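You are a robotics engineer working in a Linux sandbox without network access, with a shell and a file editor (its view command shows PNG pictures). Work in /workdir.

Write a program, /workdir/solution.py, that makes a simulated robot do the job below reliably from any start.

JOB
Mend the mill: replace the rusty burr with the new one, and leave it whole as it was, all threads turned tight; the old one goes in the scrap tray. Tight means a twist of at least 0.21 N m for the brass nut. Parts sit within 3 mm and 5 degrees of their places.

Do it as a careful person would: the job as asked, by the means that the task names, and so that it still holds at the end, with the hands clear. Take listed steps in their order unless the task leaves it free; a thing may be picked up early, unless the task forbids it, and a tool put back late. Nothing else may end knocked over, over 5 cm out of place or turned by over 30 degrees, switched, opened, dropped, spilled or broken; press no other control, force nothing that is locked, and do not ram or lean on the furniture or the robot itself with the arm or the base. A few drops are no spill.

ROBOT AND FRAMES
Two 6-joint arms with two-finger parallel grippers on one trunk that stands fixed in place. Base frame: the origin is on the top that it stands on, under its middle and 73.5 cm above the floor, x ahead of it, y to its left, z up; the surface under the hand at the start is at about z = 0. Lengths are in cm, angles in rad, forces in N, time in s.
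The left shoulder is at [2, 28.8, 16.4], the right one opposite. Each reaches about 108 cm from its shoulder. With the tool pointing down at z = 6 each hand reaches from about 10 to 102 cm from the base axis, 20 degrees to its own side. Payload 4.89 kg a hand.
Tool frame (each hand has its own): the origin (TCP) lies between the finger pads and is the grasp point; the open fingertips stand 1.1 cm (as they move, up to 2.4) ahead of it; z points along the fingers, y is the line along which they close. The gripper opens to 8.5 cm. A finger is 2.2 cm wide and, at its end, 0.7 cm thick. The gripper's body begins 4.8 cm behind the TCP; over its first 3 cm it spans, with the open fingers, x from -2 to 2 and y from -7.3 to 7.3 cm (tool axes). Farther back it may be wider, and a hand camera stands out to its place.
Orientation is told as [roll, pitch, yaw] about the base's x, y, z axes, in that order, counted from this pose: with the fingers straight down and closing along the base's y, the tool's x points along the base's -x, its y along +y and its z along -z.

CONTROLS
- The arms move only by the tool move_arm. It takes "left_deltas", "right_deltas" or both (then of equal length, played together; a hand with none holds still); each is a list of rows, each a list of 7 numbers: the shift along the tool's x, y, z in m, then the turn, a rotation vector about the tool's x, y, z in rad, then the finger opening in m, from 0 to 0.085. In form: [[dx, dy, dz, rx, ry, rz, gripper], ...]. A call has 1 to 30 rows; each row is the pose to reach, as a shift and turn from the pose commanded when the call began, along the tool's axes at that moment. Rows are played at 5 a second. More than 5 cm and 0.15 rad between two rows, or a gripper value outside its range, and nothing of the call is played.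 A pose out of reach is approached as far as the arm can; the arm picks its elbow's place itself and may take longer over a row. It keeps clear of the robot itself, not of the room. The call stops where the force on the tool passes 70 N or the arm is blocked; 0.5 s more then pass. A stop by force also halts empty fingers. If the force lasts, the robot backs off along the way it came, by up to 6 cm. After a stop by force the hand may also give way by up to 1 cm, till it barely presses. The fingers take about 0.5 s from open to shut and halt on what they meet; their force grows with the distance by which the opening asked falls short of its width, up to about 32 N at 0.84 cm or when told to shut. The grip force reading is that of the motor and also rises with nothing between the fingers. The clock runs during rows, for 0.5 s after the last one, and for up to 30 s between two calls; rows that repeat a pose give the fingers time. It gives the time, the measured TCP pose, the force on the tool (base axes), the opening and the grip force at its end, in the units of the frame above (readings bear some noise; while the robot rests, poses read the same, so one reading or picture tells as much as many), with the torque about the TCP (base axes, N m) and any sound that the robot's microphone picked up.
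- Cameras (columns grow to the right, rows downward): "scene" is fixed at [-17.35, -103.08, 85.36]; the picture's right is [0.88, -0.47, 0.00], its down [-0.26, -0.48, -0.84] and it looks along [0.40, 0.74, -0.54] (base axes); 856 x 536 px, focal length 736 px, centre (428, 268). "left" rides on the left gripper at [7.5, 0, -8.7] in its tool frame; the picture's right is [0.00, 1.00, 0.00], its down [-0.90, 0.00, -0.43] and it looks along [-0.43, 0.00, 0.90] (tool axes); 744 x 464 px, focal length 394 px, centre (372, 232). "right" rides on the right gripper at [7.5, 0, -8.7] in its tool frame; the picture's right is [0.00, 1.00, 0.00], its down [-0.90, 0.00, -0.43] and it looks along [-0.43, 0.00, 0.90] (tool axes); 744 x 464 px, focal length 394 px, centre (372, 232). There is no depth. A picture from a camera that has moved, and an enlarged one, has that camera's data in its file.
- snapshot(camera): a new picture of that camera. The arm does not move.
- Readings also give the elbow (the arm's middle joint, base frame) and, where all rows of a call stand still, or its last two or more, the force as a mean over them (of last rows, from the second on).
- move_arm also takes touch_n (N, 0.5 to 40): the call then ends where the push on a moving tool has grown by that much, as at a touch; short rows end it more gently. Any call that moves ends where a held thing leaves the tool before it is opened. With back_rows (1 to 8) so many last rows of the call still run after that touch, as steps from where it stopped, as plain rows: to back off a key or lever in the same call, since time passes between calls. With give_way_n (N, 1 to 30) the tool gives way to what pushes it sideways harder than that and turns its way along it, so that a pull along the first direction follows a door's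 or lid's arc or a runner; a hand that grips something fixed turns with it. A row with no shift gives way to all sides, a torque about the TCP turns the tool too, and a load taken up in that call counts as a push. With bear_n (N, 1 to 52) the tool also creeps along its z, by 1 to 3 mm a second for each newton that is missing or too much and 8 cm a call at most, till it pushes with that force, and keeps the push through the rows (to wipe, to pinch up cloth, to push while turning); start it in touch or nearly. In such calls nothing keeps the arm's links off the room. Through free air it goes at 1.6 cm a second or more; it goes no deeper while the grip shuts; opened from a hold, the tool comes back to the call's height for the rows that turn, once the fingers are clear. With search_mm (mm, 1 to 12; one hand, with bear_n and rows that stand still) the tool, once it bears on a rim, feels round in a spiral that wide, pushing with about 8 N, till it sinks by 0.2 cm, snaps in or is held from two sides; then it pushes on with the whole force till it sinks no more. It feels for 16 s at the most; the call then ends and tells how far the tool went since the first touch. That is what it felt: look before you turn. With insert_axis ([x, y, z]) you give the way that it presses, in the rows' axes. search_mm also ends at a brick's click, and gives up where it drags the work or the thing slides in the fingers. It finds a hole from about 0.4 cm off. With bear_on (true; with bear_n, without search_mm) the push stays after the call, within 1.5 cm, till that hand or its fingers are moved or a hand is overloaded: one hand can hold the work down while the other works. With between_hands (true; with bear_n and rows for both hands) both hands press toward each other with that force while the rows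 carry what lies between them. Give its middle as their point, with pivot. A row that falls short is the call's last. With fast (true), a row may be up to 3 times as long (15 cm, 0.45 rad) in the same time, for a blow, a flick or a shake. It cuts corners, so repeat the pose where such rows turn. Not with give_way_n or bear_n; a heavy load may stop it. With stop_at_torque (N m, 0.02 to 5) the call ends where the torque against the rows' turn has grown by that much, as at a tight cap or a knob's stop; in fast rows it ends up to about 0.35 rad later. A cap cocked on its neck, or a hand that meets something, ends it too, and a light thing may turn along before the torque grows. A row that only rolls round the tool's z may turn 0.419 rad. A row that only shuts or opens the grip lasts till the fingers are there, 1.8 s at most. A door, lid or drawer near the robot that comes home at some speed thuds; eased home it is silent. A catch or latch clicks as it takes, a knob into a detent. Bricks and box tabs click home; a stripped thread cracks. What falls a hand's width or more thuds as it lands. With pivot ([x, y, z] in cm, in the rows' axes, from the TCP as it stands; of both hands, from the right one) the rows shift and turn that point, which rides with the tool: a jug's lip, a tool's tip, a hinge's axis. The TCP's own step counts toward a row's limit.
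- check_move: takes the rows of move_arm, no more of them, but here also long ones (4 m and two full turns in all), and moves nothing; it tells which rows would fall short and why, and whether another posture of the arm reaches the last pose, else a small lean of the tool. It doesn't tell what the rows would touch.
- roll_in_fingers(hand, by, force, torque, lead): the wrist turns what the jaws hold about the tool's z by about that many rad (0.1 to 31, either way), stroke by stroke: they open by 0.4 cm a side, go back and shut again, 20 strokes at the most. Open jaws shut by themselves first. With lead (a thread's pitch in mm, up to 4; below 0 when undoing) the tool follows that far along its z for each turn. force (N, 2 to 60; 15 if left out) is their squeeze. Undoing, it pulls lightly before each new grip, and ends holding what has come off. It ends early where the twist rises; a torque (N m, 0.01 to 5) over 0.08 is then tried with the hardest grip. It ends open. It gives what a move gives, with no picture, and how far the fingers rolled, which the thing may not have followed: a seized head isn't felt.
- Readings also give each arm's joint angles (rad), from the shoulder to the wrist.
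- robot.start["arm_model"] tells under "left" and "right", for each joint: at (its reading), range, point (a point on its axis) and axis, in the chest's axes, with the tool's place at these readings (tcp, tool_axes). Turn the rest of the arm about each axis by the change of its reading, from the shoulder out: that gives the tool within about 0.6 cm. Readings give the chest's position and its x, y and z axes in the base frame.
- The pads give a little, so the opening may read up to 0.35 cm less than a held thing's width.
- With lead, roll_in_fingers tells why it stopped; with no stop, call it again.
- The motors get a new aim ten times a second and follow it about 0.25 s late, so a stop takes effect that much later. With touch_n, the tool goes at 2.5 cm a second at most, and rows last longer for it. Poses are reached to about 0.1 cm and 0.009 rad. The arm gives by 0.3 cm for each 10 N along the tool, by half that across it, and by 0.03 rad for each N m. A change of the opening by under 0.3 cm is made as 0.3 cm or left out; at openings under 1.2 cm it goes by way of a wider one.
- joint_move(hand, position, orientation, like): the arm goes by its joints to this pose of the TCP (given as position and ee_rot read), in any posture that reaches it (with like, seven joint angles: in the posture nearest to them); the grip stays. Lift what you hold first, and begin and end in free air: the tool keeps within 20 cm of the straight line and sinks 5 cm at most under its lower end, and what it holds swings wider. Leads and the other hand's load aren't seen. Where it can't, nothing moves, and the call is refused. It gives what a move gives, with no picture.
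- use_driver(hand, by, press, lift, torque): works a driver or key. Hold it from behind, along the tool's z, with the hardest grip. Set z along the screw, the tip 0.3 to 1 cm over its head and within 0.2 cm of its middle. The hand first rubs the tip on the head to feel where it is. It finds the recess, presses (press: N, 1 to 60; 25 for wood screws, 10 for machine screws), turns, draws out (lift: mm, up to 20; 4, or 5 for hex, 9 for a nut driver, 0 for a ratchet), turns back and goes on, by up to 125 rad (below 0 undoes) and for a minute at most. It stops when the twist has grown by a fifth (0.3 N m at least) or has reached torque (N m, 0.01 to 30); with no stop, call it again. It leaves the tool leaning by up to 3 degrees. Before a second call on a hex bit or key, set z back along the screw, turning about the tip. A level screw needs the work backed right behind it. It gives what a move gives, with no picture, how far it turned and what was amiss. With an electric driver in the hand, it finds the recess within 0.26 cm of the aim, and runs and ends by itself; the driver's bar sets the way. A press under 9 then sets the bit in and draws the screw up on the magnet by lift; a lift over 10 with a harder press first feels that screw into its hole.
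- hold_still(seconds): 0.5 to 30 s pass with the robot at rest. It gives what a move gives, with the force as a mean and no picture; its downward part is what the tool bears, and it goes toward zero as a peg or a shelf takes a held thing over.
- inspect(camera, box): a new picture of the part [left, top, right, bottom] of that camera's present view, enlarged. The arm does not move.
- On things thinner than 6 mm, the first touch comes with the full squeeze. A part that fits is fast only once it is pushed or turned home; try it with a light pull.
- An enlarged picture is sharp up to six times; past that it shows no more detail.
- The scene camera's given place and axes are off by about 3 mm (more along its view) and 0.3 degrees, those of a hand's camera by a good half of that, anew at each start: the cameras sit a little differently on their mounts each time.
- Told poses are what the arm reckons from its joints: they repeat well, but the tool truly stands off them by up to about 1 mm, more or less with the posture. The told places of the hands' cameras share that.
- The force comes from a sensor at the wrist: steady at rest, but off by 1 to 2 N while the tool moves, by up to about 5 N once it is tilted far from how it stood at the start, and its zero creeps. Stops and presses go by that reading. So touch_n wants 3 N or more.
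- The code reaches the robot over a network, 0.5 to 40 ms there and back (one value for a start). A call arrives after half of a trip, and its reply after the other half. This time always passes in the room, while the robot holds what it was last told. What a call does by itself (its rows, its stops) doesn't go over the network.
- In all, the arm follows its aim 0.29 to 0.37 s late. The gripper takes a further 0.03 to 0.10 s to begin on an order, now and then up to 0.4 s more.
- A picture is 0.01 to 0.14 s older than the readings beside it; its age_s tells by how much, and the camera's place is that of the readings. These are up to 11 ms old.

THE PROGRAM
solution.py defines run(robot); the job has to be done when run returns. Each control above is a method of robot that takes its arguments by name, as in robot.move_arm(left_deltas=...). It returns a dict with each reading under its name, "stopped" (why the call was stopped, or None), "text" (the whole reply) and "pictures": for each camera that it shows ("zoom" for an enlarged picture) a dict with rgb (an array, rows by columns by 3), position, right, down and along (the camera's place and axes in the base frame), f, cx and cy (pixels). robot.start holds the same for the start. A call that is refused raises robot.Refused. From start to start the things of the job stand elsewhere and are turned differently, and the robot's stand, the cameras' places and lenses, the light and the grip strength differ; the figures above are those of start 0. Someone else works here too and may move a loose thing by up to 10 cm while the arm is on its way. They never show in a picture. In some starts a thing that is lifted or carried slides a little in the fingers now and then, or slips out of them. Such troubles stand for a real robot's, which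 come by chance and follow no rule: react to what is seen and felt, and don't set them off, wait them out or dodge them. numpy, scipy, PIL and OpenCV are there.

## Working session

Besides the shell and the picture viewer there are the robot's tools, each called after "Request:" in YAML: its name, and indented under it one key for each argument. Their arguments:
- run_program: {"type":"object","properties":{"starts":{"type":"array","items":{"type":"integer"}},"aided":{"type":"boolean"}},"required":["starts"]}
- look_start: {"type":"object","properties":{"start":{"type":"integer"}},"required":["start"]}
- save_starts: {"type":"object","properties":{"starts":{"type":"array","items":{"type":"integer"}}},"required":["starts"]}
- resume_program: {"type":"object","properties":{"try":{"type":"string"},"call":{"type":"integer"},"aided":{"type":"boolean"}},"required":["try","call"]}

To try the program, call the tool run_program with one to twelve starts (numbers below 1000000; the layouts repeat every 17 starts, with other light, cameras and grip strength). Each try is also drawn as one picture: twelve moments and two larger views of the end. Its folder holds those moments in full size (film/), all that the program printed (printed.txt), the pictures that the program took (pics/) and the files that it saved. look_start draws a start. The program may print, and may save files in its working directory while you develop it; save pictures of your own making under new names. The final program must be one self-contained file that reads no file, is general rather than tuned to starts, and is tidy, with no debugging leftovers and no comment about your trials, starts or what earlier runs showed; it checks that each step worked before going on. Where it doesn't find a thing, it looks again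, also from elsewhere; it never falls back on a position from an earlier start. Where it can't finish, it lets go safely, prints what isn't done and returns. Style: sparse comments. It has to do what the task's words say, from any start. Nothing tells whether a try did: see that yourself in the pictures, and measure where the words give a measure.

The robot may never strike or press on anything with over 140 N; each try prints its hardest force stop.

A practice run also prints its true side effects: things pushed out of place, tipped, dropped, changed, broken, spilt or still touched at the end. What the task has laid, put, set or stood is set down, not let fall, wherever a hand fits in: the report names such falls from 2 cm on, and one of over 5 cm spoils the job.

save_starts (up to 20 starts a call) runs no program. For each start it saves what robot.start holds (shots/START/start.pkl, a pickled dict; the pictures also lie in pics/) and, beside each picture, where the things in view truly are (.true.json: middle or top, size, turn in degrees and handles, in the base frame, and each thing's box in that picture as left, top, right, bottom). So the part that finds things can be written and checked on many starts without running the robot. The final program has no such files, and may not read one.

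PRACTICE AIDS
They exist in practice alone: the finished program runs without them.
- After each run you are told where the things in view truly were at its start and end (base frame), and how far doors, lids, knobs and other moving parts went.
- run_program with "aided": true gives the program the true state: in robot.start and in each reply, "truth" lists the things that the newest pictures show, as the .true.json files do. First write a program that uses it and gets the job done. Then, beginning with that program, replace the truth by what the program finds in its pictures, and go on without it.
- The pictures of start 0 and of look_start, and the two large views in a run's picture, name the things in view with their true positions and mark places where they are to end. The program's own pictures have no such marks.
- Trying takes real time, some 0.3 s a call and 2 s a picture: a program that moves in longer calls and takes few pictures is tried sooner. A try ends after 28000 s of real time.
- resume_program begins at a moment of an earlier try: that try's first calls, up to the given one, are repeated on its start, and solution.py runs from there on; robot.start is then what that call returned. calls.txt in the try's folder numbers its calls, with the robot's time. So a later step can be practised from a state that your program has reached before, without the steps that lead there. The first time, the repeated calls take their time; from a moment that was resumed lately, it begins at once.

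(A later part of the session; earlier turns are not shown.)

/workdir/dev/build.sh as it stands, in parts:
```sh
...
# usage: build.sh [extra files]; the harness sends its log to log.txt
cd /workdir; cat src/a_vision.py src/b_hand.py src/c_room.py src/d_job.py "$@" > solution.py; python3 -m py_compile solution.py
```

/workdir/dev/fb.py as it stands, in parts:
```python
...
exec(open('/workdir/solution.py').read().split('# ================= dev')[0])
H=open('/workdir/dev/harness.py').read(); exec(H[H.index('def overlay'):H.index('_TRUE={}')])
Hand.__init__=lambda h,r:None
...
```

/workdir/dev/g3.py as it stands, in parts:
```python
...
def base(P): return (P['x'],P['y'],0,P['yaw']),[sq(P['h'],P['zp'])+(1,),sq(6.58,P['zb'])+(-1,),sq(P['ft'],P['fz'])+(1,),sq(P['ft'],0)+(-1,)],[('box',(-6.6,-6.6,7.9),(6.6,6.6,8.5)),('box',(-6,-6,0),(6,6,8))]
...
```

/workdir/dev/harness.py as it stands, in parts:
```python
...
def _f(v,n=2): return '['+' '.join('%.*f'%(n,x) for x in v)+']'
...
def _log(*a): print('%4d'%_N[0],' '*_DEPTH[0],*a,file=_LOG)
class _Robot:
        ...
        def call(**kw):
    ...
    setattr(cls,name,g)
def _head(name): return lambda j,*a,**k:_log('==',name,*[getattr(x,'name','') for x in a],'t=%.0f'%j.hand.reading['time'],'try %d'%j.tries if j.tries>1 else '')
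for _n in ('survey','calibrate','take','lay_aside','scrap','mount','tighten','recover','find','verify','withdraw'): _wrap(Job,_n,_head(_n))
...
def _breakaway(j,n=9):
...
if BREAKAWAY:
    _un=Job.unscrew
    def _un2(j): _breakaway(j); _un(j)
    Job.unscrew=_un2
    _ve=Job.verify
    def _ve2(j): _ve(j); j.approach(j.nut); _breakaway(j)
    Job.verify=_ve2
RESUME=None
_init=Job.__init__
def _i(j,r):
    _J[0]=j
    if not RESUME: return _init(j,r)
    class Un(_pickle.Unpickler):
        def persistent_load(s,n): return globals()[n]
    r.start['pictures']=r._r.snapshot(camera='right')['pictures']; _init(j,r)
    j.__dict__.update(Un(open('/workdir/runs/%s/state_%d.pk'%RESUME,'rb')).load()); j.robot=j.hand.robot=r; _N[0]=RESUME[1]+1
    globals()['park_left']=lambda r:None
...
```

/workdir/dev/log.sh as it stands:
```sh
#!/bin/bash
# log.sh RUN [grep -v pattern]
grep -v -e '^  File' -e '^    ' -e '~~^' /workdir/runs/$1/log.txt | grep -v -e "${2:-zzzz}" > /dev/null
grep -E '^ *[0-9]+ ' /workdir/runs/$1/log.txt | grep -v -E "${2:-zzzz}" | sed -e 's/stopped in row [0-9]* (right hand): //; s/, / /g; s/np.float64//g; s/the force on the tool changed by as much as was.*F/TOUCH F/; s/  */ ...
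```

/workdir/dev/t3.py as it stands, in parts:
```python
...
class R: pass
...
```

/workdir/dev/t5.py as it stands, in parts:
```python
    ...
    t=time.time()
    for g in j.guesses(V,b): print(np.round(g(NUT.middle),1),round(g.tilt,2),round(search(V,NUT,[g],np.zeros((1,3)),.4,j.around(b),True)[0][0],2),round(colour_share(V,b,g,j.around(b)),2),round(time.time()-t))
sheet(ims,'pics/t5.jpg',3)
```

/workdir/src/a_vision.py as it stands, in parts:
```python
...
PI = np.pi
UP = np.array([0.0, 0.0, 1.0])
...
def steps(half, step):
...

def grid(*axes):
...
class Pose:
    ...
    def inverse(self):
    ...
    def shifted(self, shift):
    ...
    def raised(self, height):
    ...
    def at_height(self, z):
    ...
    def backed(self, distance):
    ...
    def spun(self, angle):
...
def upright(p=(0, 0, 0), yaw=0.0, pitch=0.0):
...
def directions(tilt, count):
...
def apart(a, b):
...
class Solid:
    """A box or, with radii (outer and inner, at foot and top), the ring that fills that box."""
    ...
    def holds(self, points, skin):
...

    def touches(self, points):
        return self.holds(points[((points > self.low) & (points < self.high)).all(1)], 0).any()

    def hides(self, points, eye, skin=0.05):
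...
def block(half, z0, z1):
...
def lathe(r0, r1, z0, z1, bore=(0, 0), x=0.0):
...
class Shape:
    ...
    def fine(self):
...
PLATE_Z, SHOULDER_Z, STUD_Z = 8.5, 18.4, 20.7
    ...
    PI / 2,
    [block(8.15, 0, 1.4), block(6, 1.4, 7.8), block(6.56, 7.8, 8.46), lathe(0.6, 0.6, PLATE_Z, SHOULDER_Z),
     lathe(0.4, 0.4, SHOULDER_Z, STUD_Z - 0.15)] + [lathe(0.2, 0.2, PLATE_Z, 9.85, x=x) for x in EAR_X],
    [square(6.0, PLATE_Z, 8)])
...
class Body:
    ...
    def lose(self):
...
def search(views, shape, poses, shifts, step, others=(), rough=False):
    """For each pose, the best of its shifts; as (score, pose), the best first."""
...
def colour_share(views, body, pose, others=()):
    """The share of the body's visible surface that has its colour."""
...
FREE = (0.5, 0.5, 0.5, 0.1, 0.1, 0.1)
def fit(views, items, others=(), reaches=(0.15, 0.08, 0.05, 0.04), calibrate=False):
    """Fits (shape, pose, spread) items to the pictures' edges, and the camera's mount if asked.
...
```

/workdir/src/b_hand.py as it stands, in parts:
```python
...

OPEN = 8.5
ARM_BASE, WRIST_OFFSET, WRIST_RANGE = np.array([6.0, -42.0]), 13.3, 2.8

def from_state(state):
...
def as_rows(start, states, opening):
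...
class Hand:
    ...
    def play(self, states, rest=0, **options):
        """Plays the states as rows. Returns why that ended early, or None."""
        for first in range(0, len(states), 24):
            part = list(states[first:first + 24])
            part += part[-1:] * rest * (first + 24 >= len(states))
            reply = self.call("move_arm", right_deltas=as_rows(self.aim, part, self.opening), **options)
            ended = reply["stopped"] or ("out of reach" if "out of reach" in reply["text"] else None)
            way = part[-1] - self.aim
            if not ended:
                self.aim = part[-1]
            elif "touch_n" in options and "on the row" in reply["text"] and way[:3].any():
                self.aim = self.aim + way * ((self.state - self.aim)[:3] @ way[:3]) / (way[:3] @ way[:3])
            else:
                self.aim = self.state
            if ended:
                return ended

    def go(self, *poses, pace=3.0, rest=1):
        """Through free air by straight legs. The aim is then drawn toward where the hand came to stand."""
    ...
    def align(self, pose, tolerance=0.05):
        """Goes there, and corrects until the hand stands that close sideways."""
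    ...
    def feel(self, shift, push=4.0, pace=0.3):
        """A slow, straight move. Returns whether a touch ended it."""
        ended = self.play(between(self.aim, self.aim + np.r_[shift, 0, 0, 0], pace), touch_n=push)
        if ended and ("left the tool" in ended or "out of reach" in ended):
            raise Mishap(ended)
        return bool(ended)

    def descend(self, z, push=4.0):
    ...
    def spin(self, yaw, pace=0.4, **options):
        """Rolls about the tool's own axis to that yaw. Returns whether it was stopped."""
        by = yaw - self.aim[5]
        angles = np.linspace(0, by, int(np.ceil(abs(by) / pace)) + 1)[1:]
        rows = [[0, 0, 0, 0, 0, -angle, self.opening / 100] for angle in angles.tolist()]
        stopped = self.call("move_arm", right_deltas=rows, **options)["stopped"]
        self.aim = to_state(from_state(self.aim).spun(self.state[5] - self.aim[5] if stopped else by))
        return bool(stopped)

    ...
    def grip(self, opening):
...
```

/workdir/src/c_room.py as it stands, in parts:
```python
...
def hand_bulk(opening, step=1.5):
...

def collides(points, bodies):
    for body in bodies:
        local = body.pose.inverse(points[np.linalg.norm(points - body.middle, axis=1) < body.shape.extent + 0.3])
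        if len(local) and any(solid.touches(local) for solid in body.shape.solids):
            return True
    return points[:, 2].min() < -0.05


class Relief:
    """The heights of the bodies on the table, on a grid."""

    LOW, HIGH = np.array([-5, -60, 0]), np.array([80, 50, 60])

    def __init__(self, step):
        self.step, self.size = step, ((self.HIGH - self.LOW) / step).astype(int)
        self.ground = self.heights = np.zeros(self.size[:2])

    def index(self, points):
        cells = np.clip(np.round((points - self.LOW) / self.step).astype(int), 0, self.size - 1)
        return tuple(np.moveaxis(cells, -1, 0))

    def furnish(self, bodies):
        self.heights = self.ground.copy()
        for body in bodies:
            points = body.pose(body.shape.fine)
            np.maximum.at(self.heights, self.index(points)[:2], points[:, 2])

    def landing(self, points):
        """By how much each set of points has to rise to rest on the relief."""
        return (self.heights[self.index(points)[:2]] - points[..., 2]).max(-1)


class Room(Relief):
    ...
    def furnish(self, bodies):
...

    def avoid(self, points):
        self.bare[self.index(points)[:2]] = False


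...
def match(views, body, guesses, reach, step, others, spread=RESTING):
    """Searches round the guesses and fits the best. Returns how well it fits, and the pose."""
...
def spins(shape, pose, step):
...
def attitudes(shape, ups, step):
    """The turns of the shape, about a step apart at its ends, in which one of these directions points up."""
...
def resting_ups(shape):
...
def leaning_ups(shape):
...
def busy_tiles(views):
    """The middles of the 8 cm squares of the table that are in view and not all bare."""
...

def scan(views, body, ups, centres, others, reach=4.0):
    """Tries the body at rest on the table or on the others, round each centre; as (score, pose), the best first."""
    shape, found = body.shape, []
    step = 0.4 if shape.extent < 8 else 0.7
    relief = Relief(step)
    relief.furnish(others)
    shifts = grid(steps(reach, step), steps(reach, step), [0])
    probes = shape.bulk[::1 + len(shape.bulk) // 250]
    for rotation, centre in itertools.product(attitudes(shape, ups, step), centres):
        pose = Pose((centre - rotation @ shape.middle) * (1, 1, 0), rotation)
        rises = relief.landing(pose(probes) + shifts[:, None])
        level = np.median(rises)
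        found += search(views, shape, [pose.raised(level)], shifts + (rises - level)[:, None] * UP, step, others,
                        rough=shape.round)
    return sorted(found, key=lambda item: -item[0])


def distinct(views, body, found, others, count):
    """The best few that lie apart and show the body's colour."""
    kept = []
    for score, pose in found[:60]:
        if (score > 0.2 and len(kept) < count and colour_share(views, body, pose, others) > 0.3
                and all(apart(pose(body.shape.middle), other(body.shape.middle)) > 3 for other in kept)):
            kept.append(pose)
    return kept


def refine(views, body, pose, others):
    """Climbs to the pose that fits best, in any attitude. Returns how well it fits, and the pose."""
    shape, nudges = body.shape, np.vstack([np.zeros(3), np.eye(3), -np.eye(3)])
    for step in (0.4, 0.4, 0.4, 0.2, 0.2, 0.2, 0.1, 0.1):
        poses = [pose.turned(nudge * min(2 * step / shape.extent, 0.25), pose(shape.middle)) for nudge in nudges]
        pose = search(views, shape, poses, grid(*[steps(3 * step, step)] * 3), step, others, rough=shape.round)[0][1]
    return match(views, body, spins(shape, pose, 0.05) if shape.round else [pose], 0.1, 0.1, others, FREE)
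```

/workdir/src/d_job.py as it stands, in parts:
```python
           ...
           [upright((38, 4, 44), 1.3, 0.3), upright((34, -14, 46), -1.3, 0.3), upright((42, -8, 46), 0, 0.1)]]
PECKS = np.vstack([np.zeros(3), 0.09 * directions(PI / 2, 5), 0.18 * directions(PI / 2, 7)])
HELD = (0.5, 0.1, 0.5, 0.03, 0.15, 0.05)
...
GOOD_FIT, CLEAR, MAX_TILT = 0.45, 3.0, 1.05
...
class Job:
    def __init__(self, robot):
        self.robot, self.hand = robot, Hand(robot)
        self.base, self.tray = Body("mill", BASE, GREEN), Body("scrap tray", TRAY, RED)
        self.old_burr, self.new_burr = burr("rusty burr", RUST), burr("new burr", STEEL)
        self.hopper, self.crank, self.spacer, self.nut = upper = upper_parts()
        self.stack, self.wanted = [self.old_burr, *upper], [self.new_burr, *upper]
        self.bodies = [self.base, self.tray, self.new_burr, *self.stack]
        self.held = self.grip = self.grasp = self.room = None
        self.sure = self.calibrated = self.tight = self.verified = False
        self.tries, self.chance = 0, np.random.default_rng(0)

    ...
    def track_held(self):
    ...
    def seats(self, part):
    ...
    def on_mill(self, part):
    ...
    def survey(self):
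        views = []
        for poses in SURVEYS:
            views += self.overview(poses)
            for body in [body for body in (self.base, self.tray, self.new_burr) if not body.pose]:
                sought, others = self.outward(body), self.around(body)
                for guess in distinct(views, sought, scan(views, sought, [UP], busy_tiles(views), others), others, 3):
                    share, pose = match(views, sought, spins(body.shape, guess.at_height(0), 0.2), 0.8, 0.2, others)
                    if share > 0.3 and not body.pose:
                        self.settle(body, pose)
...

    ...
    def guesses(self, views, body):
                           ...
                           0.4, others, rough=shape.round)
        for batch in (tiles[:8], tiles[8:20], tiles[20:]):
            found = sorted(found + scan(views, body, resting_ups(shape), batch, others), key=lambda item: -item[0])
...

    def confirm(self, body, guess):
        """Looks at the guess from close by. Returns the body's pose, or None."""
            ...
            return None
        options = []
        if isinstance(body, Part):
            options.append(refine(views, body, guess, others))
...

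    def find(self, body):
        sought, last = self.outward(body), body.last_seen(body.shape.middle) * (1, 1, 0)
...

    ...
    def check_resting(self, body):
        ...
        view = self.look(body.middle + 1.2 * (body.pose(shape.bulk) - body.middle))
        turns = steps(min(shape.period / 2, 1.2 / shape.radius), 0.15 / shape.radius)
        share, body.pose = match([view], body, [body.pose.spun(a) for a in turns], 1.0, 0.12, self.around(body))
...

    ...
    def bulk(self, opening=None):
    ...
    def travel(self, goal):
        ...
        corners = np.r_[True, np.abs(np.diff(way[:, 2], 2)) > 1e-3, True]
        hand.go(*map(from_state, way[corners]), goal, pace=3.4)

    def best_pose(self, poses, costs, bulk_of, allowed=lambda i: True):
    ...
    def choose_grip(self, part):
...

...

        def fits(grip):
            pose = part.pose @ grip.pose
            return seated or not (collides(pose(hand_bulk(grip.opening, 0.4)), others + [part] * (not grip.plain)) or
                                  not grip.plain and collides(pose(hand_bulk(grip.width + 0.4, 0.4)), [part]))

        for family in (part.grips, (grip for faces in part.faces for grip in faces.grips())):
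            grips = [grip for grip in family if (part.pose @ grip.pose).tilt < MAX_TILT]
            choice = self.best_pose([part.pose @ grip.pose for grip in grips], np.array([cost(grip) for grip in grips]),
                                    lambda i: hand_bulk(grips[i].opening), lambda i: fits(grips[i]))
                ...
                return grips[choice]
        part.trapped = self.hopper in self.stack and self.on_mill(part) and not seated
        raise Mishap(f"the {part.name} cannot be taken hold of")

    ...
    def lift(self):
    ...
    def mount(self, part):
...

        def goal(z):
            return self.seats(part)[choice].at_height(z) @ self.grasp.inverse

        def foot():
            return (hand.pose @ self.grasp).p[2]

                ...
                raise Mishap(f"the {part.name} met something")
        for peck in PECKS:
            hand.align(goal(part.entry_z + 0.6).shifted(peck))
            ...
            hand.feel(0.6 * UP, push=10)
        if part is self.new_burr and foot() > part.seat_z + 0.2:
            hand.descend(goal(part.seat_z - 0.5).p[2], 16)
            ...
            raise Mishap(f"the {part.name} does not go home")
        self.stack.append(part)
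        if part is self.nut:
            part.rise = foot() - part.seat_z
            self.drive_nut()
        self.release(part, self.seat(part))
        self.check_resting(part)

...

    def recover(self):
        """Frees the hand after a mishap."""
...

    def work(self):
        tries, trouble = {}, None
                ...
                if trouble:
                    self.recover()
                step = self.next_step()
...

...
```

```bash
cd /workdir; cat > dev/ed.py <<'E'
import sys
class F:
    def __init__(s,p): s.p='/workdir/'+p; s.s=open(s.p).read()
    def rep(s,a,b):
        assert a in s.s, a
        s.s=s.s.replace(a,b); open(s.p,'w').write(s.s)
    def between(s,a,b,new):
        i=s.s.index(a); k=s.s.index(b,i); s.s=s.s[:i]+new+s.s[k:]; open(s.p,'w').write(s.s)
A,B,C,D,H=[F(p) for p in ('src/a_vision.py','src/b_hand.py','src/c_room.py','src/d_job.py','dev/harness.py')]
E
python3 - <<'E'
exec(open('dev/ed.py').read())
A.rep('''    def touches(self, points):
        return self.holds(points[((points > self.low) & (points < self.high)).all(1)], 0).any()
''','''    def count(self, points):
        return self.holds(points[((points > self.low) & (points < self.high)).all(1)], 0).sum()
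''')
A.rep('''    [block(8.15, 0, 1.4), block(6, 1.4, 7.8), block(6.56, 7.8, 8.46), lathe(0.6, 0.6, PLATE_Z, SHOULDER_Z),
     lathe(0.4, 0.4, SHOULDER_Z, STUD_Z - 0.15)] + [''','''    [block(8.15, 0, 1.4), block(6, 1.4, 7.8), block(6.56, 7.8, 8.46), Solid((-2, -8.3, 1.4), (2, 8.3, 2.9)),
     lathe(0.6, 0.6, PLATE_Z, SHOULDER_Z), lathe(0.4, 0.4, SHOULDER_Z, STUD_Z - 0.15)]
    + [''')
B.rep("int(np.ceil(abs(by) / pace)) + 1)","int(abs(by) / pace) + 2)")
B.rep('''            ended = reply["stopped"] or ("out of reach" if "out of reach" in reply["text"] else None)
            way = part[-1] - self.aim
''','''            short = "out of reach" in reply["text"] and np.abs((self.state - part[-1]) * (1, 1, 1, 9, 9, 9)).max() > 0.5
            ended, way = reply["stopped"] or (OUT_OF_REACH if short else None), part[-1] - self.aim
''')
B.rep('''"out of reach" in ended):''','''ended == OUT_OF_REACH):''')
B.rep("OPEN = 8.5\n",'OPEN, OUT_OF_REACH = 8.5, "a pose is out of reach"\n')
C.between("def collides(","class Relief","""def overlap(points, bodies):
    \"\"\"How many of the points lie in the bodies or in the table.\"\"\"
    count = np.sum(points[:, 2] < -0.05)
    for body in bodies:
        local = body.pose.inverse(points[np.linalg.norm(points - body.middle, axis=1) < body.shape.extent + 0.3])
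        count += sum(solid.count(local) for solid in body.shape.solids) if len(local) else 0
    return count


def can_rest(shape, pose, others, slack):
    \"\"\"Whether the shape lies clear of the others there, and is borne by something.\"\"\"
    points = pose(shape.fine[::1 + len(shape.fine) // 3000])
    lifted = [overlap(points + rise * UP, others) for rise in (-slack - 0.3, 0, slack)]
    return min(lifted[1:]) < 0.03 * len(points) and lifted[0] > 0


""")
C.rep('''    def __init__(self, step):
        self.step, self.size = step, ((self.HIGH - self.LOW) / step).astype(int)
        self.ground = self.heights = np.zeros(self.size[:2])
''','''    def __init__(self, step, bodies=()):
        self.step, self.size = step, ((self.HIGH - self.LOW) / step).astype(int)
        self.ground = self.heights = np.zeros(self.size[:2])
        Relief.furnish(self, bodies)
''')
C.between("def scan(","def refine(",'''def scan(views, body, ups, centres, others, reach=4.0):
    """Tries the body at rest round each centre, also under what overhangs; as (score, pose), the best first."""
    shape, found = body.shape, []
    step = 0.4 if shape.extent < 8 else 0.7
    reliefs = [Relief(step, [other for other in others if other.pose.p[2] < z]) for z in (1, PLATE_Z + 1, 99)]
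    shifts = grid(steps(reach, step), steps(reach, step), [0])
    probes = shape.bulk[::1 + len(shape.bulk) // 250]
    for rotation, centre in itertools.product(attitudes(shape, ups, step), centres):
        pose, lower = Pose((centre - rotation @ shape.middle) * (1, 1, 0), rotation), -99
        for relief in reliefs:
            rises = relief.landing(pose(probes) + shifts[:, None])
            new, lower = rises > lower + 0.5, rises
            if new.any():
                level = np.median(rises[new])
                found += search(views, shape, [pose.raised(level)], (shifts + (rises - level)[:, None] * UP)[new], step,
                                rough=shape.round)
    return sorted(found, key=lambda item: -item[0])


def distinct(views, body, found, others, least):
    """Of those that score that much in full view, show the body's colour and lie apart, the best first."""
    shape, kept = body.shape, []
    poses = [pose for _, pose in sorted(found, key=lambda item: -item[0])[:60]]
    for score, pose in search(views, shape, poses, np.zeros((1, 3)), 0.4, others, rough=shape.round):
        if (score > least and all(apart(pose(shape.middle), other(shape.middle)) > 2.5 for other in kept)
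                and colour_share(views, body, pose, others) > 0.3 and can_rest(shape, pose, others, 0.8)):
            kept.append(pose)
    return kept


def agreement(views, body, pose, others):
    """How well the pose fits in the second best of the views."""
    return sorted(fit([view], [(body.shape, pose, np.array(FREE) / 10)], others, (0.04,))[0][0] for view in views)[-2]


''')
D.rep("scan(views, sought, [UP], busy_tiles(views), others), others, 3):","scan(views, sought, [UP], busy_tiles(views), others), others, 0.2)[:3]:")
D.between("        for batch in (tiles[:8]","    def confirm(",'''        tiles, tried = [tile for tile in tiles if not self.room.is_cluttered(tile)], []
        for batch, least in ((tiles[:9], 0.45), (tiles[9:20], 0.4), (tiles[20:], 0.25)):
            found += scan(views, body, resting_ups(shape), batch, others)
            fresh = [pose for pose in distinct(views, body, found, others, least)
                     if all(apart(pose(shape.middle), middle) > 2 for middle in tried)]
            for pose in fresh[:2]:
                tried.append(pose(shape.middle))
                yield pose

''')
C.rep('''    def avoid(self''','''    def is_cluttered(self, tile):
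        return (self.ground[self.index(tile + grid([-3, 3], [-3, 3], [0]))[:2]] == self.CLUTTER_HEIGHT).all()

    def avoid(self''')
D.between("        options = []\n        if isinstance(body, Part):","    def find(",'''        options, upright_guess = [], guess

        def weigh(share, pose, favour=1.0):
            fits = share > GOOD_FIT and can_rest(shape, pose, others, 0.25) and agreement(views, body, pose, others) > 0.35
            options.append((share * (favour if fits else 0.01), pose))

        if isinstance(body, Part):
            weigh(*refine(views, body, guess, others))
            if options[0][0] < 0.65:
                for _, pose in scan(views, body, leaning_ups(shape), [middle], others, reach=2.8)[:4]:
                    weigh(*refine(views, body, pose, others))
            guess = max(options, key=lambda item: item[0])[1]
        if guess.tilt < 0.15 and (guess.p[2] < 0.25 or not options):
            turns = spins(shape, upright(guess.p * (1, 1, 0), guess.yaw), 0.15)
            weigh(*match(views, body, turns, 0.8, 0.1, others), favour=1.15)
        share, pose = max(options, key=lambda item: item[0])
        return pose if share > GOOD_FIT else None

'''.replace("options, upright_guess = [], guess","options = []"))
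D.rep("turns = steps(min(shape.period / 2, 1.2 / shape.radius), 0.15 / shape.radius)","turns = steps(min(shape.period / 2, (0.3 if seated else 1.2) / shape.radius), 0.15 / shape.radius)")
D.between("        def fits(grip):","        for family in",'''        def fits(grip):
            pose, own = part.pose @ grip.pose, [part] * (not grip.plain)
            return seated or not (overlap(pose(hand_bulk(grip.opening, 0.4)), others + own)
                                  or own and overlap(pose(hand_bulk(grip.width + 0.4, 0.4)), own)
                                  or any(overlap(pose.backed(d)(hand_bulk(grip.opening, 0.9)), others + own)
                                         for d in np.arange(1.5, 13, 1.5)))

''')
D.rep("part.trapped = self.hopper in self.stack and self.on_mill(part) and not seated","part.trapped = self.hopper in self.stack and apart(part.middle, self.base.place) < 18 and not seated")
D.rep("PECKS = np.vstack([np.zeros(3), 0.09 * directions(PI / 2, 5), 0.18 * directions(PI / 2, 7)])",
"""PECKS = list(zip(np.vstack([np.zeros((3, 3)), 0.09 * directions(PI / 2, 5), 0.18 * directions(PI / 2, 7)]),
                 itertools.cycle((0, 0.07, -0.07))))""")
D.between("        def goal(z):","        def foot():",'''        def goal(z, yaw=0.0):
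            return self.seats(part)[choice].at_height(z).spun(yaw) @ self.grasp.inverse

''')
D.between("        for peck in PECKS:","        if part is self.new_burr and foot()",'''        for shift, yaw in PECKS:
            hand.align(goal(part.entry_z + 0.6, yaw).shifted(shift))
            hand.descend(goal(part.seat_z - 0.5).p[2], 6)
            if foot() < part.entry_z - (0.3 if part is self.nut else 0.7):
                break
            hand.feel(0.6 * UP, push=10)
''')
D.rep('''        self.stack.append(part)
        if part is self.nut:
''','''        self.stack.append(part)
        if part is self.crank and yaw:
            hand.go(goal(foot() + 0.15), pace=0.3)
        if part is self.nut:
''')
D.rep('''        hand.go(*map(from_state, way[corners]), goal, pace=3.4)
''','''        poses = [from_state(state) for state in way[corners]]
        self.way_back = poses[way[corners, 2].argmax():][::-1]
        hand.go(*poses, goal, pace=3.4)
''')
D.rep("        self.tries, self.chance = 0, np.random.default_rng(0)","        self.tries, self.chance, self.way_back = 0, np.random.default_rng(0), []")
D.between("    def recover(self):","    def work(self):",'''    def recover(self, mishap):
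        """Frees the hand."""
        hand = self.hand
        hand.call("hold_still", seconds=1.0)
        self.track_held()
        if self.held and (self.held in self.stack or hand.width < self.grip.width / 2):
            self.lose(self.held)
            self.held = None
        if not self.held:
            hand.grip(max(hand.opening, hand.width + 1.2))
        if str(mishap) == OUT_OF_REACH and self.way_back:
            nearest = np.argmin([np.linalg.norm(pose.p - hand.pose.p) for pose in self.way_back])
            way, self.way_back = self.way_back[nearest:], []
            return hand.go(*way)
        if self.held:
            self.lift()
        elif hand.aim[2] < 27:
            hand.feel(6 * hand.pose.R[:, 2], push=15, pace=1.0)
        if not all(body.pose for body in self.bodies):
            hand.go(from_state(hand.aim).at_height(max(hand.aim[2], 33 if self.held else 28)))

''')
D.rep("self.recover()","self.recover(trouble)")
H.rep("    _un=Job.unscrew\n    def _un2(j): _breakaway(j); _un(j)\n    Job.unscrew=_un2\n","")
H.rep("RESUME=None","""INJECT=0.0
_tv=Job.travel
_RNG=[None]; _DROPS=[0]
def _travel(j,goal):
    if _RNG[0] is None: _RNG[0]=np.random.default_rng(int(j.robot.start['pictures']['scene']['rgb'].sum())%100000)
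    g=_RNG[0]; h=j.hand
    if not(j.held and j.sure and j.grip.plain and _DROPS[0]<MAXDROPS and g.random()<INJECT and apart(goal.p,h.aim[:3])>8): return _tv(j,goal)
    _DROPS[0]+=1
    pl=h.play
    def play(states,rest=0,**o):
        k=int(g.integers(2,len(states)+1)); n=min(k,24)
        h.play=pl
        if k>n: pl(states[:k-n])
        part=list(states[k-n:k])+list(states[k:k+3])
        rows=as_rows(h.aim,part,h.opening)
        for r in rows[n-1:]: r[6]=min(j.grip.width+1.2,8.5)/100
        o=h.call('move_arm',right_deltas=rows); h.aim=part[-1] if not o['stopped'] else h.state
        _log('INJECTED drop of',j.held.name,'at',_f(states[k-1][:3],1))
        h.grip(0)
        return 'the held thing left the tool'
    h.play=play
    try: return _tv(j,goal)
    finally: h.__dict__.pop('play',None)
Job.travel=_travel
MAXDROPS=4
RESUME=None""")
H.rep("INJECT=0.0","INJECT=0.45")
H.rep("*[getattr(x,'name','') for x in a]","*[getattr(x,'name','') for x in a]")
E
grep -n "collides\|touches" src/*.py; dev/build.sh dev/harness.py; sed -i 's/^    for g in j.guesses/    j.room=Room([],[])\n    for g in j.guesses/' dev/t5.py; python3 dev/t5.py; python3 dev/t3.py | cut -c1-150
```

```text
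wide_417 3 0.5972646524519669 1.0
[26.8  4.8  0.8] 0.0 0.54 0.85 2
[18.8 15.2  9.9] 1.57 0.42 0.39 3
[62.8 18.4  0.8] 0.0 0.46 1.0 6
[62.8 25.2  0.8] 0.0 0.41 0.83 6
wide_447 3 0.5434601248698495 1.0
[26.8  4.8  0.8] 0.0 0.5 0.86 2
[18.4 14.8  4.3] 1.57 0.41 0.38 3
[53.6 21.2  0.8] 0.0 0.39 0.91 6
wide_471 3 0.5420518294175586 0.9833333333333333
[26.8  4.8  0.8] 0.0 0.51 0.86 2
[18.4 14.8  4.3] 1.57 0.41 0.41 3
[53.6 21.2  0.8] 0.0 0.41 0.96 6
0 t14.7 mill base [-0.3  0.3] -0 mill cran [-0.3  0.3] 0 new burr [-0.4  0.3] 1
1 t13.3 mill base [ 0.4 -0.1] -1 mill cran [ 0.4 -0.3] -2 scrap tra [0.1 0.2] -1 new burr [ 0.3 -0.1] 1
2 t13.3 mill base [ 0.1 -0. ] 0 mill cran [ 0.1 -0. ] 0 new burr [0.  0.1] 1
3 t15.4 mill base [-0.2  0.1] -0 mill cran [-0.3  0.1] -1 scrap tra [-0.4  0.4] -0 new burr [-0.3  0.1] 1
4 t18.9 mill base [-0.1  0.3] -1 mill cran [-0.1  0.1] -0 scrap tra [-0.   0.2] 0 new burr [-0.2  0.1] -2
5 t17.1 mill base [ 0.1 -0. ] -0 mill cran [ 0.1 -0. ] 0 scrap tra [0.  0.1] 0 new burr [ 0.1 -0.1] 0
7 t17.1 mill base [-0.2 -0.2] -0 mill cran [-0.2 -0.1] 0 scrap tra [-0.3  0.1] -0 new burr [-0.2 -0.1] 0
10 t15.6 mill base [-0.1 -0.1] -0 mill cran [-0.1 -0.1] 0 scrap tra [-0.2  0.1] -0 new burr [-0.1 -0.1] 1
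12 t16.0 mill base [-0.4 -0.1] -0 mill cran [-0.5 -0.2] -1 scrap tra [-0.7  0. ] 0 new burr [-0.4 -0.1] -6
13 t14.6 mill base [-0.3  0.1] 1 mill cran [-0.2  0.1] 1 scrap tra [-0.3 -0.1] -1 new burr [-0.2  0.2] 1
14 t14.4 mill base [0.2 0.4] 0 mill cran [-0.   0.3] 0 scrap tra [0. 0.] -0 new burr [0.1 0.1] -4
15 t16.6 mill base [0. 0.] -0 mill cran [-0.1  0. ] 1 new burr [-0.  0.] 1
```

Request:
run_program:
  starts: [25,26,27,28,29,30,31,32]
  aided: true

```text
start 25: the program ran to its end; ended at 401 s after 426 calls; force stops 0; side effects: mill burr old was dropped, not set down; picture: runs/025_start25/film.png
truly, at the start (base frame, cm): mill base middle [32.1, 11.9, 10.3], turned -102.0 degrees; new burr middle [20.9, -10.6, 4.9], turned -37.0 degrees; mill hopper middle [32.1, 11.9, 12.2], turned -102.0 degrees; mill crank middle [31.1, 7.2, 18.9], turned -103.0 degrees; spacer middle [32.1, 11.9, 18.8], turned -102.0 degrees; brass nut middle [32.1, 11.9, 20.1], turned -102.0 degrees; rusty burr middle [32.1, 11.9, 13.4], turned -102.0 degrees; mill scrap top [35.3, -12.2, 0.4], turned 70.0 degrees; leaflet middle [61.6, -3.1, 13.3], turned -87.0 degrees; scrap tray middle [35.3, -12.2, 1.4], turned 70.0 degrees
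truly, at the end (base frame, cm): mill base middle [32.1, 11.9, 10.3], turned -103.0 degrees; new burr middle [20.9, -10.6, 4.9], turned -37.0 degrees; mill hopper middle [48.0, -33.9, 3.7], turned -102.0 degrees; mill crank middle [18.0, 0.1, 2.1], turned -12.0 degrees; spacer middle [-0.4, 23.8, 1.4], turned -22.0 degrees; brass nut middle [40.0, -26.0, 0.9], turned 122.0 degrees; rusty burr middle [32.1, 11.9, 13.4], turned -113.0 degrees; mill scrap top [35.3, -12.2, 0.4], turned 70.0 degrees
Not done, as a pose is out of reach: the new burr is not fitted; the hopper is not fitted; the crank is not fitted; the spacer is not fitted; the brass nut is not fitted; the rusty burr is not in the tray; the nut is not tightened on the new burr

start 26: the program ran to its end; ended at 436 s after 229 calls; force stops 0; side effects: mill burr old was dropped, not set down; picture: runs/025_start26/film.png
truly, at the start (base frame, cm): mill base middle [27.2, 0.5, 10.3], turned -93.0 degrees; new burr middle [34.7, -22.8, 4.9], turned -56.0 degrees; mill hopper middle [27.3, 0.5, 12.2], turned -93.0 degrees; mill crank middle [27.0, -4.3, 18.9], turned -93.0 degrees; spacer middle [27.3, 0.5, 18.8], turned -93.0 degrees; brass nut middle [27.3, 0.5, 20.1], turned -93.0 degrees; rusty burr middle [27.3, 0.5, 13.4], turned -93.0 degrees; mill scrap top [50.7, -1.3, 0.4], turned -151.0 degrees; leaflet middle [71.8, 0.5, 13.3], turned -91.0 degrees; scrap tray middle [50.7, -1.3, 1.4], turned -151.0 degrees
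truly, at the end (base frame, cm): mill base middle [27.2, 0.5, 10.3], turned -93.0 degrees; new burr middle [34.7, -22.8, 4.9], turned -56.0 degrees; mill hopper middle [48.1, -19.9, 3.7], turned 136.0 degrees; mill crank middle [46.0, 14.1, 2.1], turned -137.0 degrees; spacer middle [38.0, 20.1, 0.5], turned -91.0 degrees; brass nut middle [33.8, 13.3, 0.9], turned -136.0 degrees; rusty burr middle [47.3, -8.4, 4.3], turned 105.0 degrees; mill scrap top [50.8, -1.3, 0.4], turned -151.0 degrees; leaflet middle [71.8, 0.5, 13.3], turned -91.0 degrees; scrap tray middle [50.8, -1.3, 1.4], turned -151.0 degrees

start 27: the program ran to its end; ended at 551 s after 331 calls; force stops 0; side effects: none; picture: runs/025_start27/film.png
truly, at the start (base frame, cm): mill base middle [20.5, 11.2, 10.3], turned -149.0 degrees; new burr middle [44.8, 2.0, 4.9], turned 57.0 degrees; mill hopper middle [20.5, 11.2, 12.2], turned -149.0 degrees; mill crank middle [16.4, 8.7, 18.9], turned -149.0 degrees; spacer middle [20.5, 11.2, 18.8], turned -149.0 degrees; brass nut middle [20.5, 11.2, 20.1], turned -149.0 degrees; rusty burr middle [20.5, 11.2, 13.4], turned -149.0 degrees; mill scrap top [37.8, -20.1, 0.4], turned -156.0 degrees; leaflet middle [62.7, 20.0, 13.3], turned -90.0 degrees
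truly, at the end (base frame, cm): mill base middle [20.5, 11.2, 10.3], turned -149.0 degrees; new burr middle [44.8, 2.0, 4.9], turned 57.0 degrees; mill hopper middle [32.5, -7.6, 4.2], turned 10.0 degrees; mill crank middle [37.3, -4.7, 2.1], turned -58.0 degrees; brass nut middle [34.4, 18.9, 0.9], turned 170.0 degrees; rusty burr middle [20.5, 11.2, 13.4], turned -149.0 degrees; mill scrap top [37.8, -20.1, 0.4], turned -156.0 degrees
Not done, as the hopper cannot be found: the new burr is not fitted; the hopper is not fitted; the crank is not fitted; the spacer is not fitted; the brass nut is not fitted; the rusty burr is not in the tray; the nut is not tightened on the new burr

start 28: the program ran to its end; ended at 1505 s after 1004 calls; force stops 0; side effects: none; picture: runs/025_start28/film.png
truly, at the start (base frame, cm): mill base middle [41.9, 12.0, 10.3], turned -133.0 degrees; new burr middle [37.9, -25.9, 4.9], turned 30.0 degrees; mill hopper middle [41.9, 12.0, 12.2], turned -133.0 degrees; mill crank middle [38.6, 8.5, 18.9], turned -134.0 degrees; spacer middle [41.9, 12.0, 18.8], turned -133.0 degrees; brass nut middle [41.9, 12.0, 20.1], turned -133.0 degrees; rusty burr middle [41.9, 12.0, 13.4], turned -133.0 degrees; mill scrap top [44.3, -9.3, 0.4], turned -61.0 degrees; leaflet middle [66.9, 10.8, 13.3], turned -86.0 degrees; scrap tray middle [44.3, -9.3, 1.4], turned -61.0 degrees
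truly, at the end (base frame, cm): mill base middle [41.9, 12.0, 10.3], turned -133.0 degrees; new burr middle [41.9, 12.0, 13.4], turned 45.0 degrees; mill hopper middle [41.9, 12.0, 12.2], turned -133.0 degrees; mill crank middle [38.4, 8.6, 18.7], turned -135.0 degrees; spacer middle [36.7, 6.9, 17.7], turned -129.0 degrees; brass nut middle [25.3, 5.5, 0.9], turned 49.0 degrees; rusty burr middle [44.4, -9.3, 5.3], turned -131.0 degrees; leaflet middle [66.9, 10.8, 13.3], turned -86.0 degrees
Not done, as a pose is out of reach: the spacer is not fitted; the brass nut is not fitted; the nut is not tightened on the new burr

start 29: the program ran to its end; ended at 1554 s after 997 calls; force stops 0; side effects: none; picture: runs/025_start29/film.png
truly, at the start (base frame, cm): mill base middle [38.3, -1.7, 10.3], turned -85.0 degrees; new burr middle [39.0, 21.0, 4.9], turned -50.0 degrees; mill hopper middle [38.4, -1.7, 12.2], turned -85.0 degrees; mill crank middle [38.8, -6.4, 18.9], turned -85.0 degrees; spacer middle [38.4, -1.7, 18.8], turned -85.0 degrees; brass nut middle [38.4, -1.7, 20.1], turned -85.0 degrees; rusty burr middle [38.4, -1.7, 13.4], turned -85.0 degrees; mill scrap top [49.8, -23.3, 0.4], turned -52.0 degrees; leaflet middle [63.8, 12.7, 13.3], turned -94.0 degrees; scrap tray middle [49.8, -23.3, 1.4], turned -52.0 degrees
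truly, at the end (base frame, cm): mill base middle [38.3, -1.7, 10.3], turned -85.0 degrees; new burr middle [38.4, -1.7, 13.4], turned -85.0 degrees; mill hopper middle [22.5, -16.2, 3.7], turned 109.0 degrees; mill crank middle [18.5, -3.2, 2.1], turned -107.0 degrees; spacer middle [33.8, -2.5, 9.0], turned -127.0 degrees; brass nut middle [22.1, 10.1, 0.9], turned 175.0 degrees; rusty burr middle [50.7, -25.4, 5.3], turned 70.0 degrees; mill scrap top [50.7, -25.4, 0.4], turned -36.0 degrees
Not done, as a step does not take: the hopper is not fitted; the crank is not fitted; the spacer is not fitted; the brass nut is not fitted; the nut is not tightened on the new burr

start 30: the program ran to its end; ended at 442 s after 233 calls; force stops 0; side effects: none; picture: runs/025_start30/film.png
truly, at the start (base frame, cm): mill base middle [36.7, 14.4, 10.3], turned -25.0 degrees; new burr middle [20.6, -4.8, 4.9], turned -133.0 degrees; mill hopper middle [36.7, 14.4, 12.2], turned -25.0 degrees; mill crank middle [41.0, 12.4, 18.9], turned -25.0 degrees; spacer middle [36.7, 14.4, 18.8], turned -25.0 degrees; brass nut middle [36.7, 14.5, 20.1], turned -25.0 degrees; rusty burr middle [36.7, 14.4, 13.4], turned -25.0 degrees; mill scrap top [34.8, -7.2, 0.4], turned 180.0 degrees; leaflet middle [66.1, 3.4, 13.3], turned -84.0 degrees; scrap tray middle [34.8, -7.2, 1.4], turned 180.0 degrees
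truly, at the end (base frame, cm): mill base middle [36.7, 14.4, 10.3], turned -25.0 degrees; new burr middle [20.6, -4.8, 4.9], turned -133.0 degrees; mill hopper middle [36.7, 12.9, 17.8], turned -27.0 degrees; mill crank middle [42.4, -21.8, 2.1], turned 6.0 degrees; brass nut middle [19.5, 8.4, 0.9], turned -62.0 degrees; rusty burr middle [36.7, 14.5, 13.4], turned -25.0 degrees; mill scrap top [34.8, -7.2, 0.4], turned 180.0 degrees; leaflet middle [66.1, 3.4, 13.3], turned -84.0 degrees; scrap tray middle [34.8, -7.2, 1.4], turned 180.0 degrees

start 31: the program ran to its end; ended at 1190 s after 808 calls; force stops 0; side effects: none; picture: runs/025_start31/film.png
truly, at the start (base frame, cm): mill base middle [41.0, 21.6, 10.3], turned -151.0 degrees; new burr middle [40.3, -5.7, 4.9], turned 14.0 degrees; mill hopper middle [41.1, 21.6, 12.2], turned -151.0 degrees; mill crank middle [36.9, 19.2, 18.9], turned -151.0 degrees; spacer middle [41.0, 21.6, 18.8], turned -151.0 degrees; brass nut middle [41.1, 21.6, 20.1], turned -151.0 degrees; rusty burr middle [41.1, 21.6, 13.4], turned -151.0 degrees; mill scrap top [43.6, -19.1, 0.4], turned -71.0 degrees; leaflet middle [69.4, 5.2, 13.3], turned -93.0 degrees; scrap tray middle [43.6, -19.1, 1.4], turned -71.0 degrees
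truly, at the end (base frame, cm): mill base middle [41.0, 21.6, 10.3], turned -151.0 degrees; new burr middle [41.1, 21.5, 13.4], turned 29.0 degrees; mill hopper middle [41.1, 21.5, 12.2], turned -151.0 degrees; mill crank middle [36.9, 19.2, 18.9], turned -151.0 degrees; spacer middle [41.1, 21.5, 18.8], turned 155.0 degrees; brass nut middle [41.0, 21.5, 20.1], turned 165.0 degrees; rusty burr middle [43.3, -19.3, 5.3], turned -152.0 degrees; mill scrap top [43.6, -19.1, 0.4], turned -71.0 degrees; leaflet middle [69.4, 5.2, 13.3], turned -93.0 degrees

start 32: the program ran to its end; ended at 920 s after 544 calls; force stops 0; side effects: none; picture: runs/025_start32/film.png
truly, at the start (base frame, cm): mill base middle [35.9, 12.6, 10.3], turned -138.0 degrees; new burr middle [15.7, -5.3, 4.9], turned -15.0 degrees; mill hopper middle [36.0, 12.6, 12.2], turned -138.0 degrees; mill crank middle [32.4, 9.4, 18.9], turned -139.0 degrees; spacer middle [35.9, 12.6, 18.8], turned -138.0 degrees; brass nut middle [36.0, 12.6, 20.1], turned -138.0 degrees; rusty burr middle [36.0, 12.6, 13.4], turned -138.0 degrees; mill scrap top [30.9, -19.6, 0.4], turned -114.0 degrees; leaflet middle [62.9, 6.0, 13.3], turned -83.0 degrees
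truly, at the end (base frame, cm): mill base middle [35.9, 12.6, 10.3], turned -138.0 degrees; new burr middle [36.0, 12.6, 13.4], turned -49.0 degrees; mill hopper middle [36.0, 12.6, 12.2], turned -139.0 degrees; mill crank middle [32.4, 9.4, 18.9], turned -139.0 degrees; spacer middle [36.0, 12.6, 18.8], turned 179.0 degrees; brass nut middle [36.0, 12.6, 20.1], turned -36.0 degrees; rusty burr middle [30.9, -19.5, 5.3], turned -138.0 degrees; leaflet middle [62.9, 6.0, 13.3], turned -83.0 degrees
```

```bash
cd /workdir; cat > dev/ev.sh <<'E'
#!/bin/bash
# events only: ev.sh RUN [from] [to] [width]
/workdir/dev/log.sh $1 'align|twist|check [0-9]' 400 | awk -v a=${2:-0} -v b=${3:-99999} '$1>=a && $1<=b' | awk '/guess/{g=1;print;next} g{g=0;print;next} /!!|INJ|left the|spare|CRASH|end;/{print}' | grep -v 'Mishap the held thing' | sed -e 's/; the commanded pose is now th[e]*//; s/rest ((\([0-9.]\{4\}\).*/rest \1/; s/Mishap //; s/stop: the held thing left the tool/SLIP/' | uniq -f1 -c | sed -e 's/^ *1 //' | cut -c1-${4:-125}
E
chmod +x dev/ev.sh; for s in 25 26 27 30; do echo S$s; dev/ev.sh 025_start$s | head -24; done; dev/log.sh 025_start26 zzz 900 | tail -3;  dev/log.sh 025_start30 zzz 900 | tail -3
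```

```text
S25
 102 INJECTED drop of spacer at [27.1 7.7 26.5]
 125 guess [32.0 3.2 2.8] t90 -> ok cpu 26
 125 spacer q0.61 [30.14 3.35 2.77] y91.2 t110.2 TRUE [30.4 11.0] y-66.0 t90 z11.2 #8
 172 INJECTED drop of rusty burr at [32.5 9.7 32.1]
 201 !! travel the arm was blocked (arm near the robot's body) measured one
 232 !! find a pose is out of reach
 235 !! recover the arm was blocked measured one
      6  266 !! find a pose is out of reach
 424 !! work Unfinished a pose is out of reach
 426 end; tight False t=401 real 678 s cpu 57 s
S26
 87 INJECTED drop of brass nut at [34.1 14.2 11.2]
 110 guess [33.6 13.2 0.8] t0 -> ok cpu 20
 110 brass nut q0.64 [33.76 13.26 -0.01] y-12.2 t0.0 TRUE [33.8 13.3] y-136.0 t0 z0.0 #3
 153 SLIP [21.86 0.65 25.25] F [0.1 0.6 -0.6] w 0.0
 175 guess [26.8 0.4 13.1] t0 -> ok cpu 36
 175 hopper q0.90 [26.89 0.35 9.80] y166.0 t6.0 TRUE [26.5 0.5] y-93.0 t6 z9.3 #16
 204 INJECTED drop of rusty burr at [38.6 -0.7 20.7]
 227 guess [46.8 -8.8 4.6] t100 -> ok cpu 75
 227 !! find StopIteration 
 229 CRASH t): / File "solution.py" line 1758 in run / try: _run(_Robot(robot)) / ~~~~^^^^^^^^^^^^^^^ / File "solution.py" li
 229 end; tight False t=436 real 727 s cpu 76 s
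S27
 80 INJECTED drop of brass nut at [33.4 18.5 9.7]
 103 guess [34.4 18.8 0.8] t0 -> ok cpu 22
 103 brass nut q0.75 [34.25 18.83 -0.01] y1.3 t0.0 TRUE [34.4 18.9] y170.0 t0 z0.0 #3
 114 INJECTED drop of spacer at [21.4 1.2 19.5]
 137 guess [22.8 -1.6 0.5] t0 -> ok cpu 26
 137 spacer q0.86 [22.82 -1.70 -0.00] y-56.1 t0.0 TRUE [23.0 -1.7] y-104.0 t180 z0.0 #7
 166 INJECTED drop of hopper at [22.9 3.3 32.3]
 188 guess [31.6 -7.6 5.4] t0 -> no cpu 57
 188 hopper q0.92 [32.64 -7.43 0.46] y9.9 t5.0 TRUE [32.5 -7.6] y10.0 t5 z-0.2 #16
 211 guess [20.8 -52.0 6.6] t73 -> no cpu 92
 211 hopper q0.42 [19.15 -51.34 8.19] y-41.7 t112.8 TRUE [32.5 -7.6] y10.0 t5 z-0.2 #17
 237 guess [8.4 -35.2 6.6] t73 -> no cpu 92
 253 guess [32.0 -8.0 5.4] t0 -> no cpu 115
 253 hopper q0.92 [32.63 -7.44 0.46] y-170.3 t5.0 TRUE [32.5 -7.6] y10.0 t5 z-0.2 #18
 262 guess [53.6 4.0 6.6] t73 -> no cpu 156
 262 hopper q0.41 [54.55 5.65 7.51] y17.8 t101.0 TRUE [32.5 -7.6] y10.0 t5 z-0.2 #19
 271 guess [56.0 2.8 6.6] t73 -> no cpu 170
 271 hopper q0.39 [57.18 6.11 5.87] y-179.1 t78.7 TRUE [32.5 -7.6] y10.0 t5 z-0.2 #20
 286 guess [32.0 -8.0 5.4] t0 -> no cpu 190
 286 hopper q0.92 [32.65 -7.44 0.46] y10.0 t5.1 TRUE [32.5 -7.6] y10.0 t5 z-0.2 #21
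 302 guess [16.4 -34.0 6.6] t73 -> no cpu 226
 302 hopper q0.28 [17.78 -34.11 4.41] y-107.9 t86.3 TRUE [32.5 -7.6] y10.0 t5 z-0.2 #22
 329 guess [27.6 0.4 6.6] t73 -> no cpu 226
 329 !! find Unfinished the hopper cannot be found
S30
 79 INJECTED drop of brass nut at [18.0 8.0 6.9]
 102 guess [19.6 8.4 0.8] t0 -> ok cpu 21
 102 brass nut q0.78 [19.53 8.40 0.00] y16.3 t0.0 TRUE [19.5 8.4] y-62.0 t0 z0.0 #3
 131 INJECTED drop of crank at [41.3 -20.8 4.9]
 154 guess [42.4 -21.6 2.0] t0 -> ok cpu 51
 154 crank q0.92 [37.73 -22.25 -0.00] y5.6 t0.0 TRUE [42.4 -21.8] y6.0 t0 z0.0 #12
 166 INJECTED drop of hopper at [35.3 3.9 32.2]
 189 guess [60.0 -10.4 6.6] t73 -> no cpu 106
 189 hopper q0.37 [62.24 -8.95 6.43] y25.9 t83.3 TRUE [36.7 12.9] y-27.0 t42 z9.7 #16
 216 guess [11.2 34.8 6.6] t73 -> no cpu 106
 231 guess [37.2 11.2 21.0] t180 -> ok cpu 141
 231 !! find StopIteration 
 233 CRASH t): / File "solution.py" line 1758 in run / try: _run(_Robot(robot)) / ~~~~^^^^^^^^^^^^^^^ / File "solution.py" li
 233 end; tight False t=442 real 743 s cpu 141 s
 227 == withdraw t=421 
 229 CRASH t): / File "solution.py" line 1758 in run / try: _run(_Robot(robot)) / ~~~~^^^^^^^^^^^^^^^ / File "solution.py" line 1587 in run / job.work() / ~~~~~~~~^^ / File "solution.py" line 1651 in g / try: r=f(self,*a,**k) / ~^^^^^^^^^^^^^ / File "solution.py" line 1559 in work / step[0](*step[1:]) / ~~~~~~~^^^^^^^^^^^ / File "solution.py" line 1651 in g / try: r=f(self,*a,**k) / ~^^^^^^^^^^^^^ / File "solution.py" line 1164 in find / pose = self.confirm(sought guess) / File "solution.py" line 1658 in g / if after: after(self,r,*a,**k) / ~~~~~^^^^^^^^^^^^^^^ / File "solution.py" line 1682 in _cf / if _FITS: _show(b.name,None,_best() if not r else next(i for i,f in enumerate(_FITS) if f[3][0][1] is r)) / ~~~~^^^^^^^^^^^^^^^^^^^^^^^^^^^^^^^^^^^^^^^^^^^^^^^^^^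 / StopIteration / 
 229 end; tight False t=436 real 727 s cpu 76 s
 231 == withdraw t=423 
 233 CRASH t): / File "solution.py" line 1758 in run / try: _run(_Robot(robot)) / ~~~~^^^^^^^^^^^^^^^ / File "solution.py" line 1587 in run / job.work() / ~~~~~~~~^^ / File "solution.py" line 1651 in g / try: r=f(self,*a,**k) / ~^^^^^^^^^^^^^ / File "solution.py" line 1559 in work / step[0](*step[1:]) / ~~~~~~~^^^^^^^^^^^ / File "solution.py" line 1651 in g / try: r=f(self,*a,**k) / ~^^^^^^^^^^^^^ / File "solution.py" line 1164 in find / pose = self.confirm(sought guess) / File "solution.py" line 1658 in g / if after: after(self,r,*a,**k) / ~~~~~^^^^^^^^^^^^^^^ / File "solution.py" line 1682 in _cf / if _FITS: _show(b.name,None,_best() if not r else next(i for i,f in enumerate(_FITS) if f[3][0][1] is r)) / ~~~~^^^^^^^^^^^^^^^^^^^^^^^^^^^^^^^^^^^^^^^^^^^^^^^^^^ / StopIteration / 
 233 end; tight False t=442 real 743 s cpu 141 s
```

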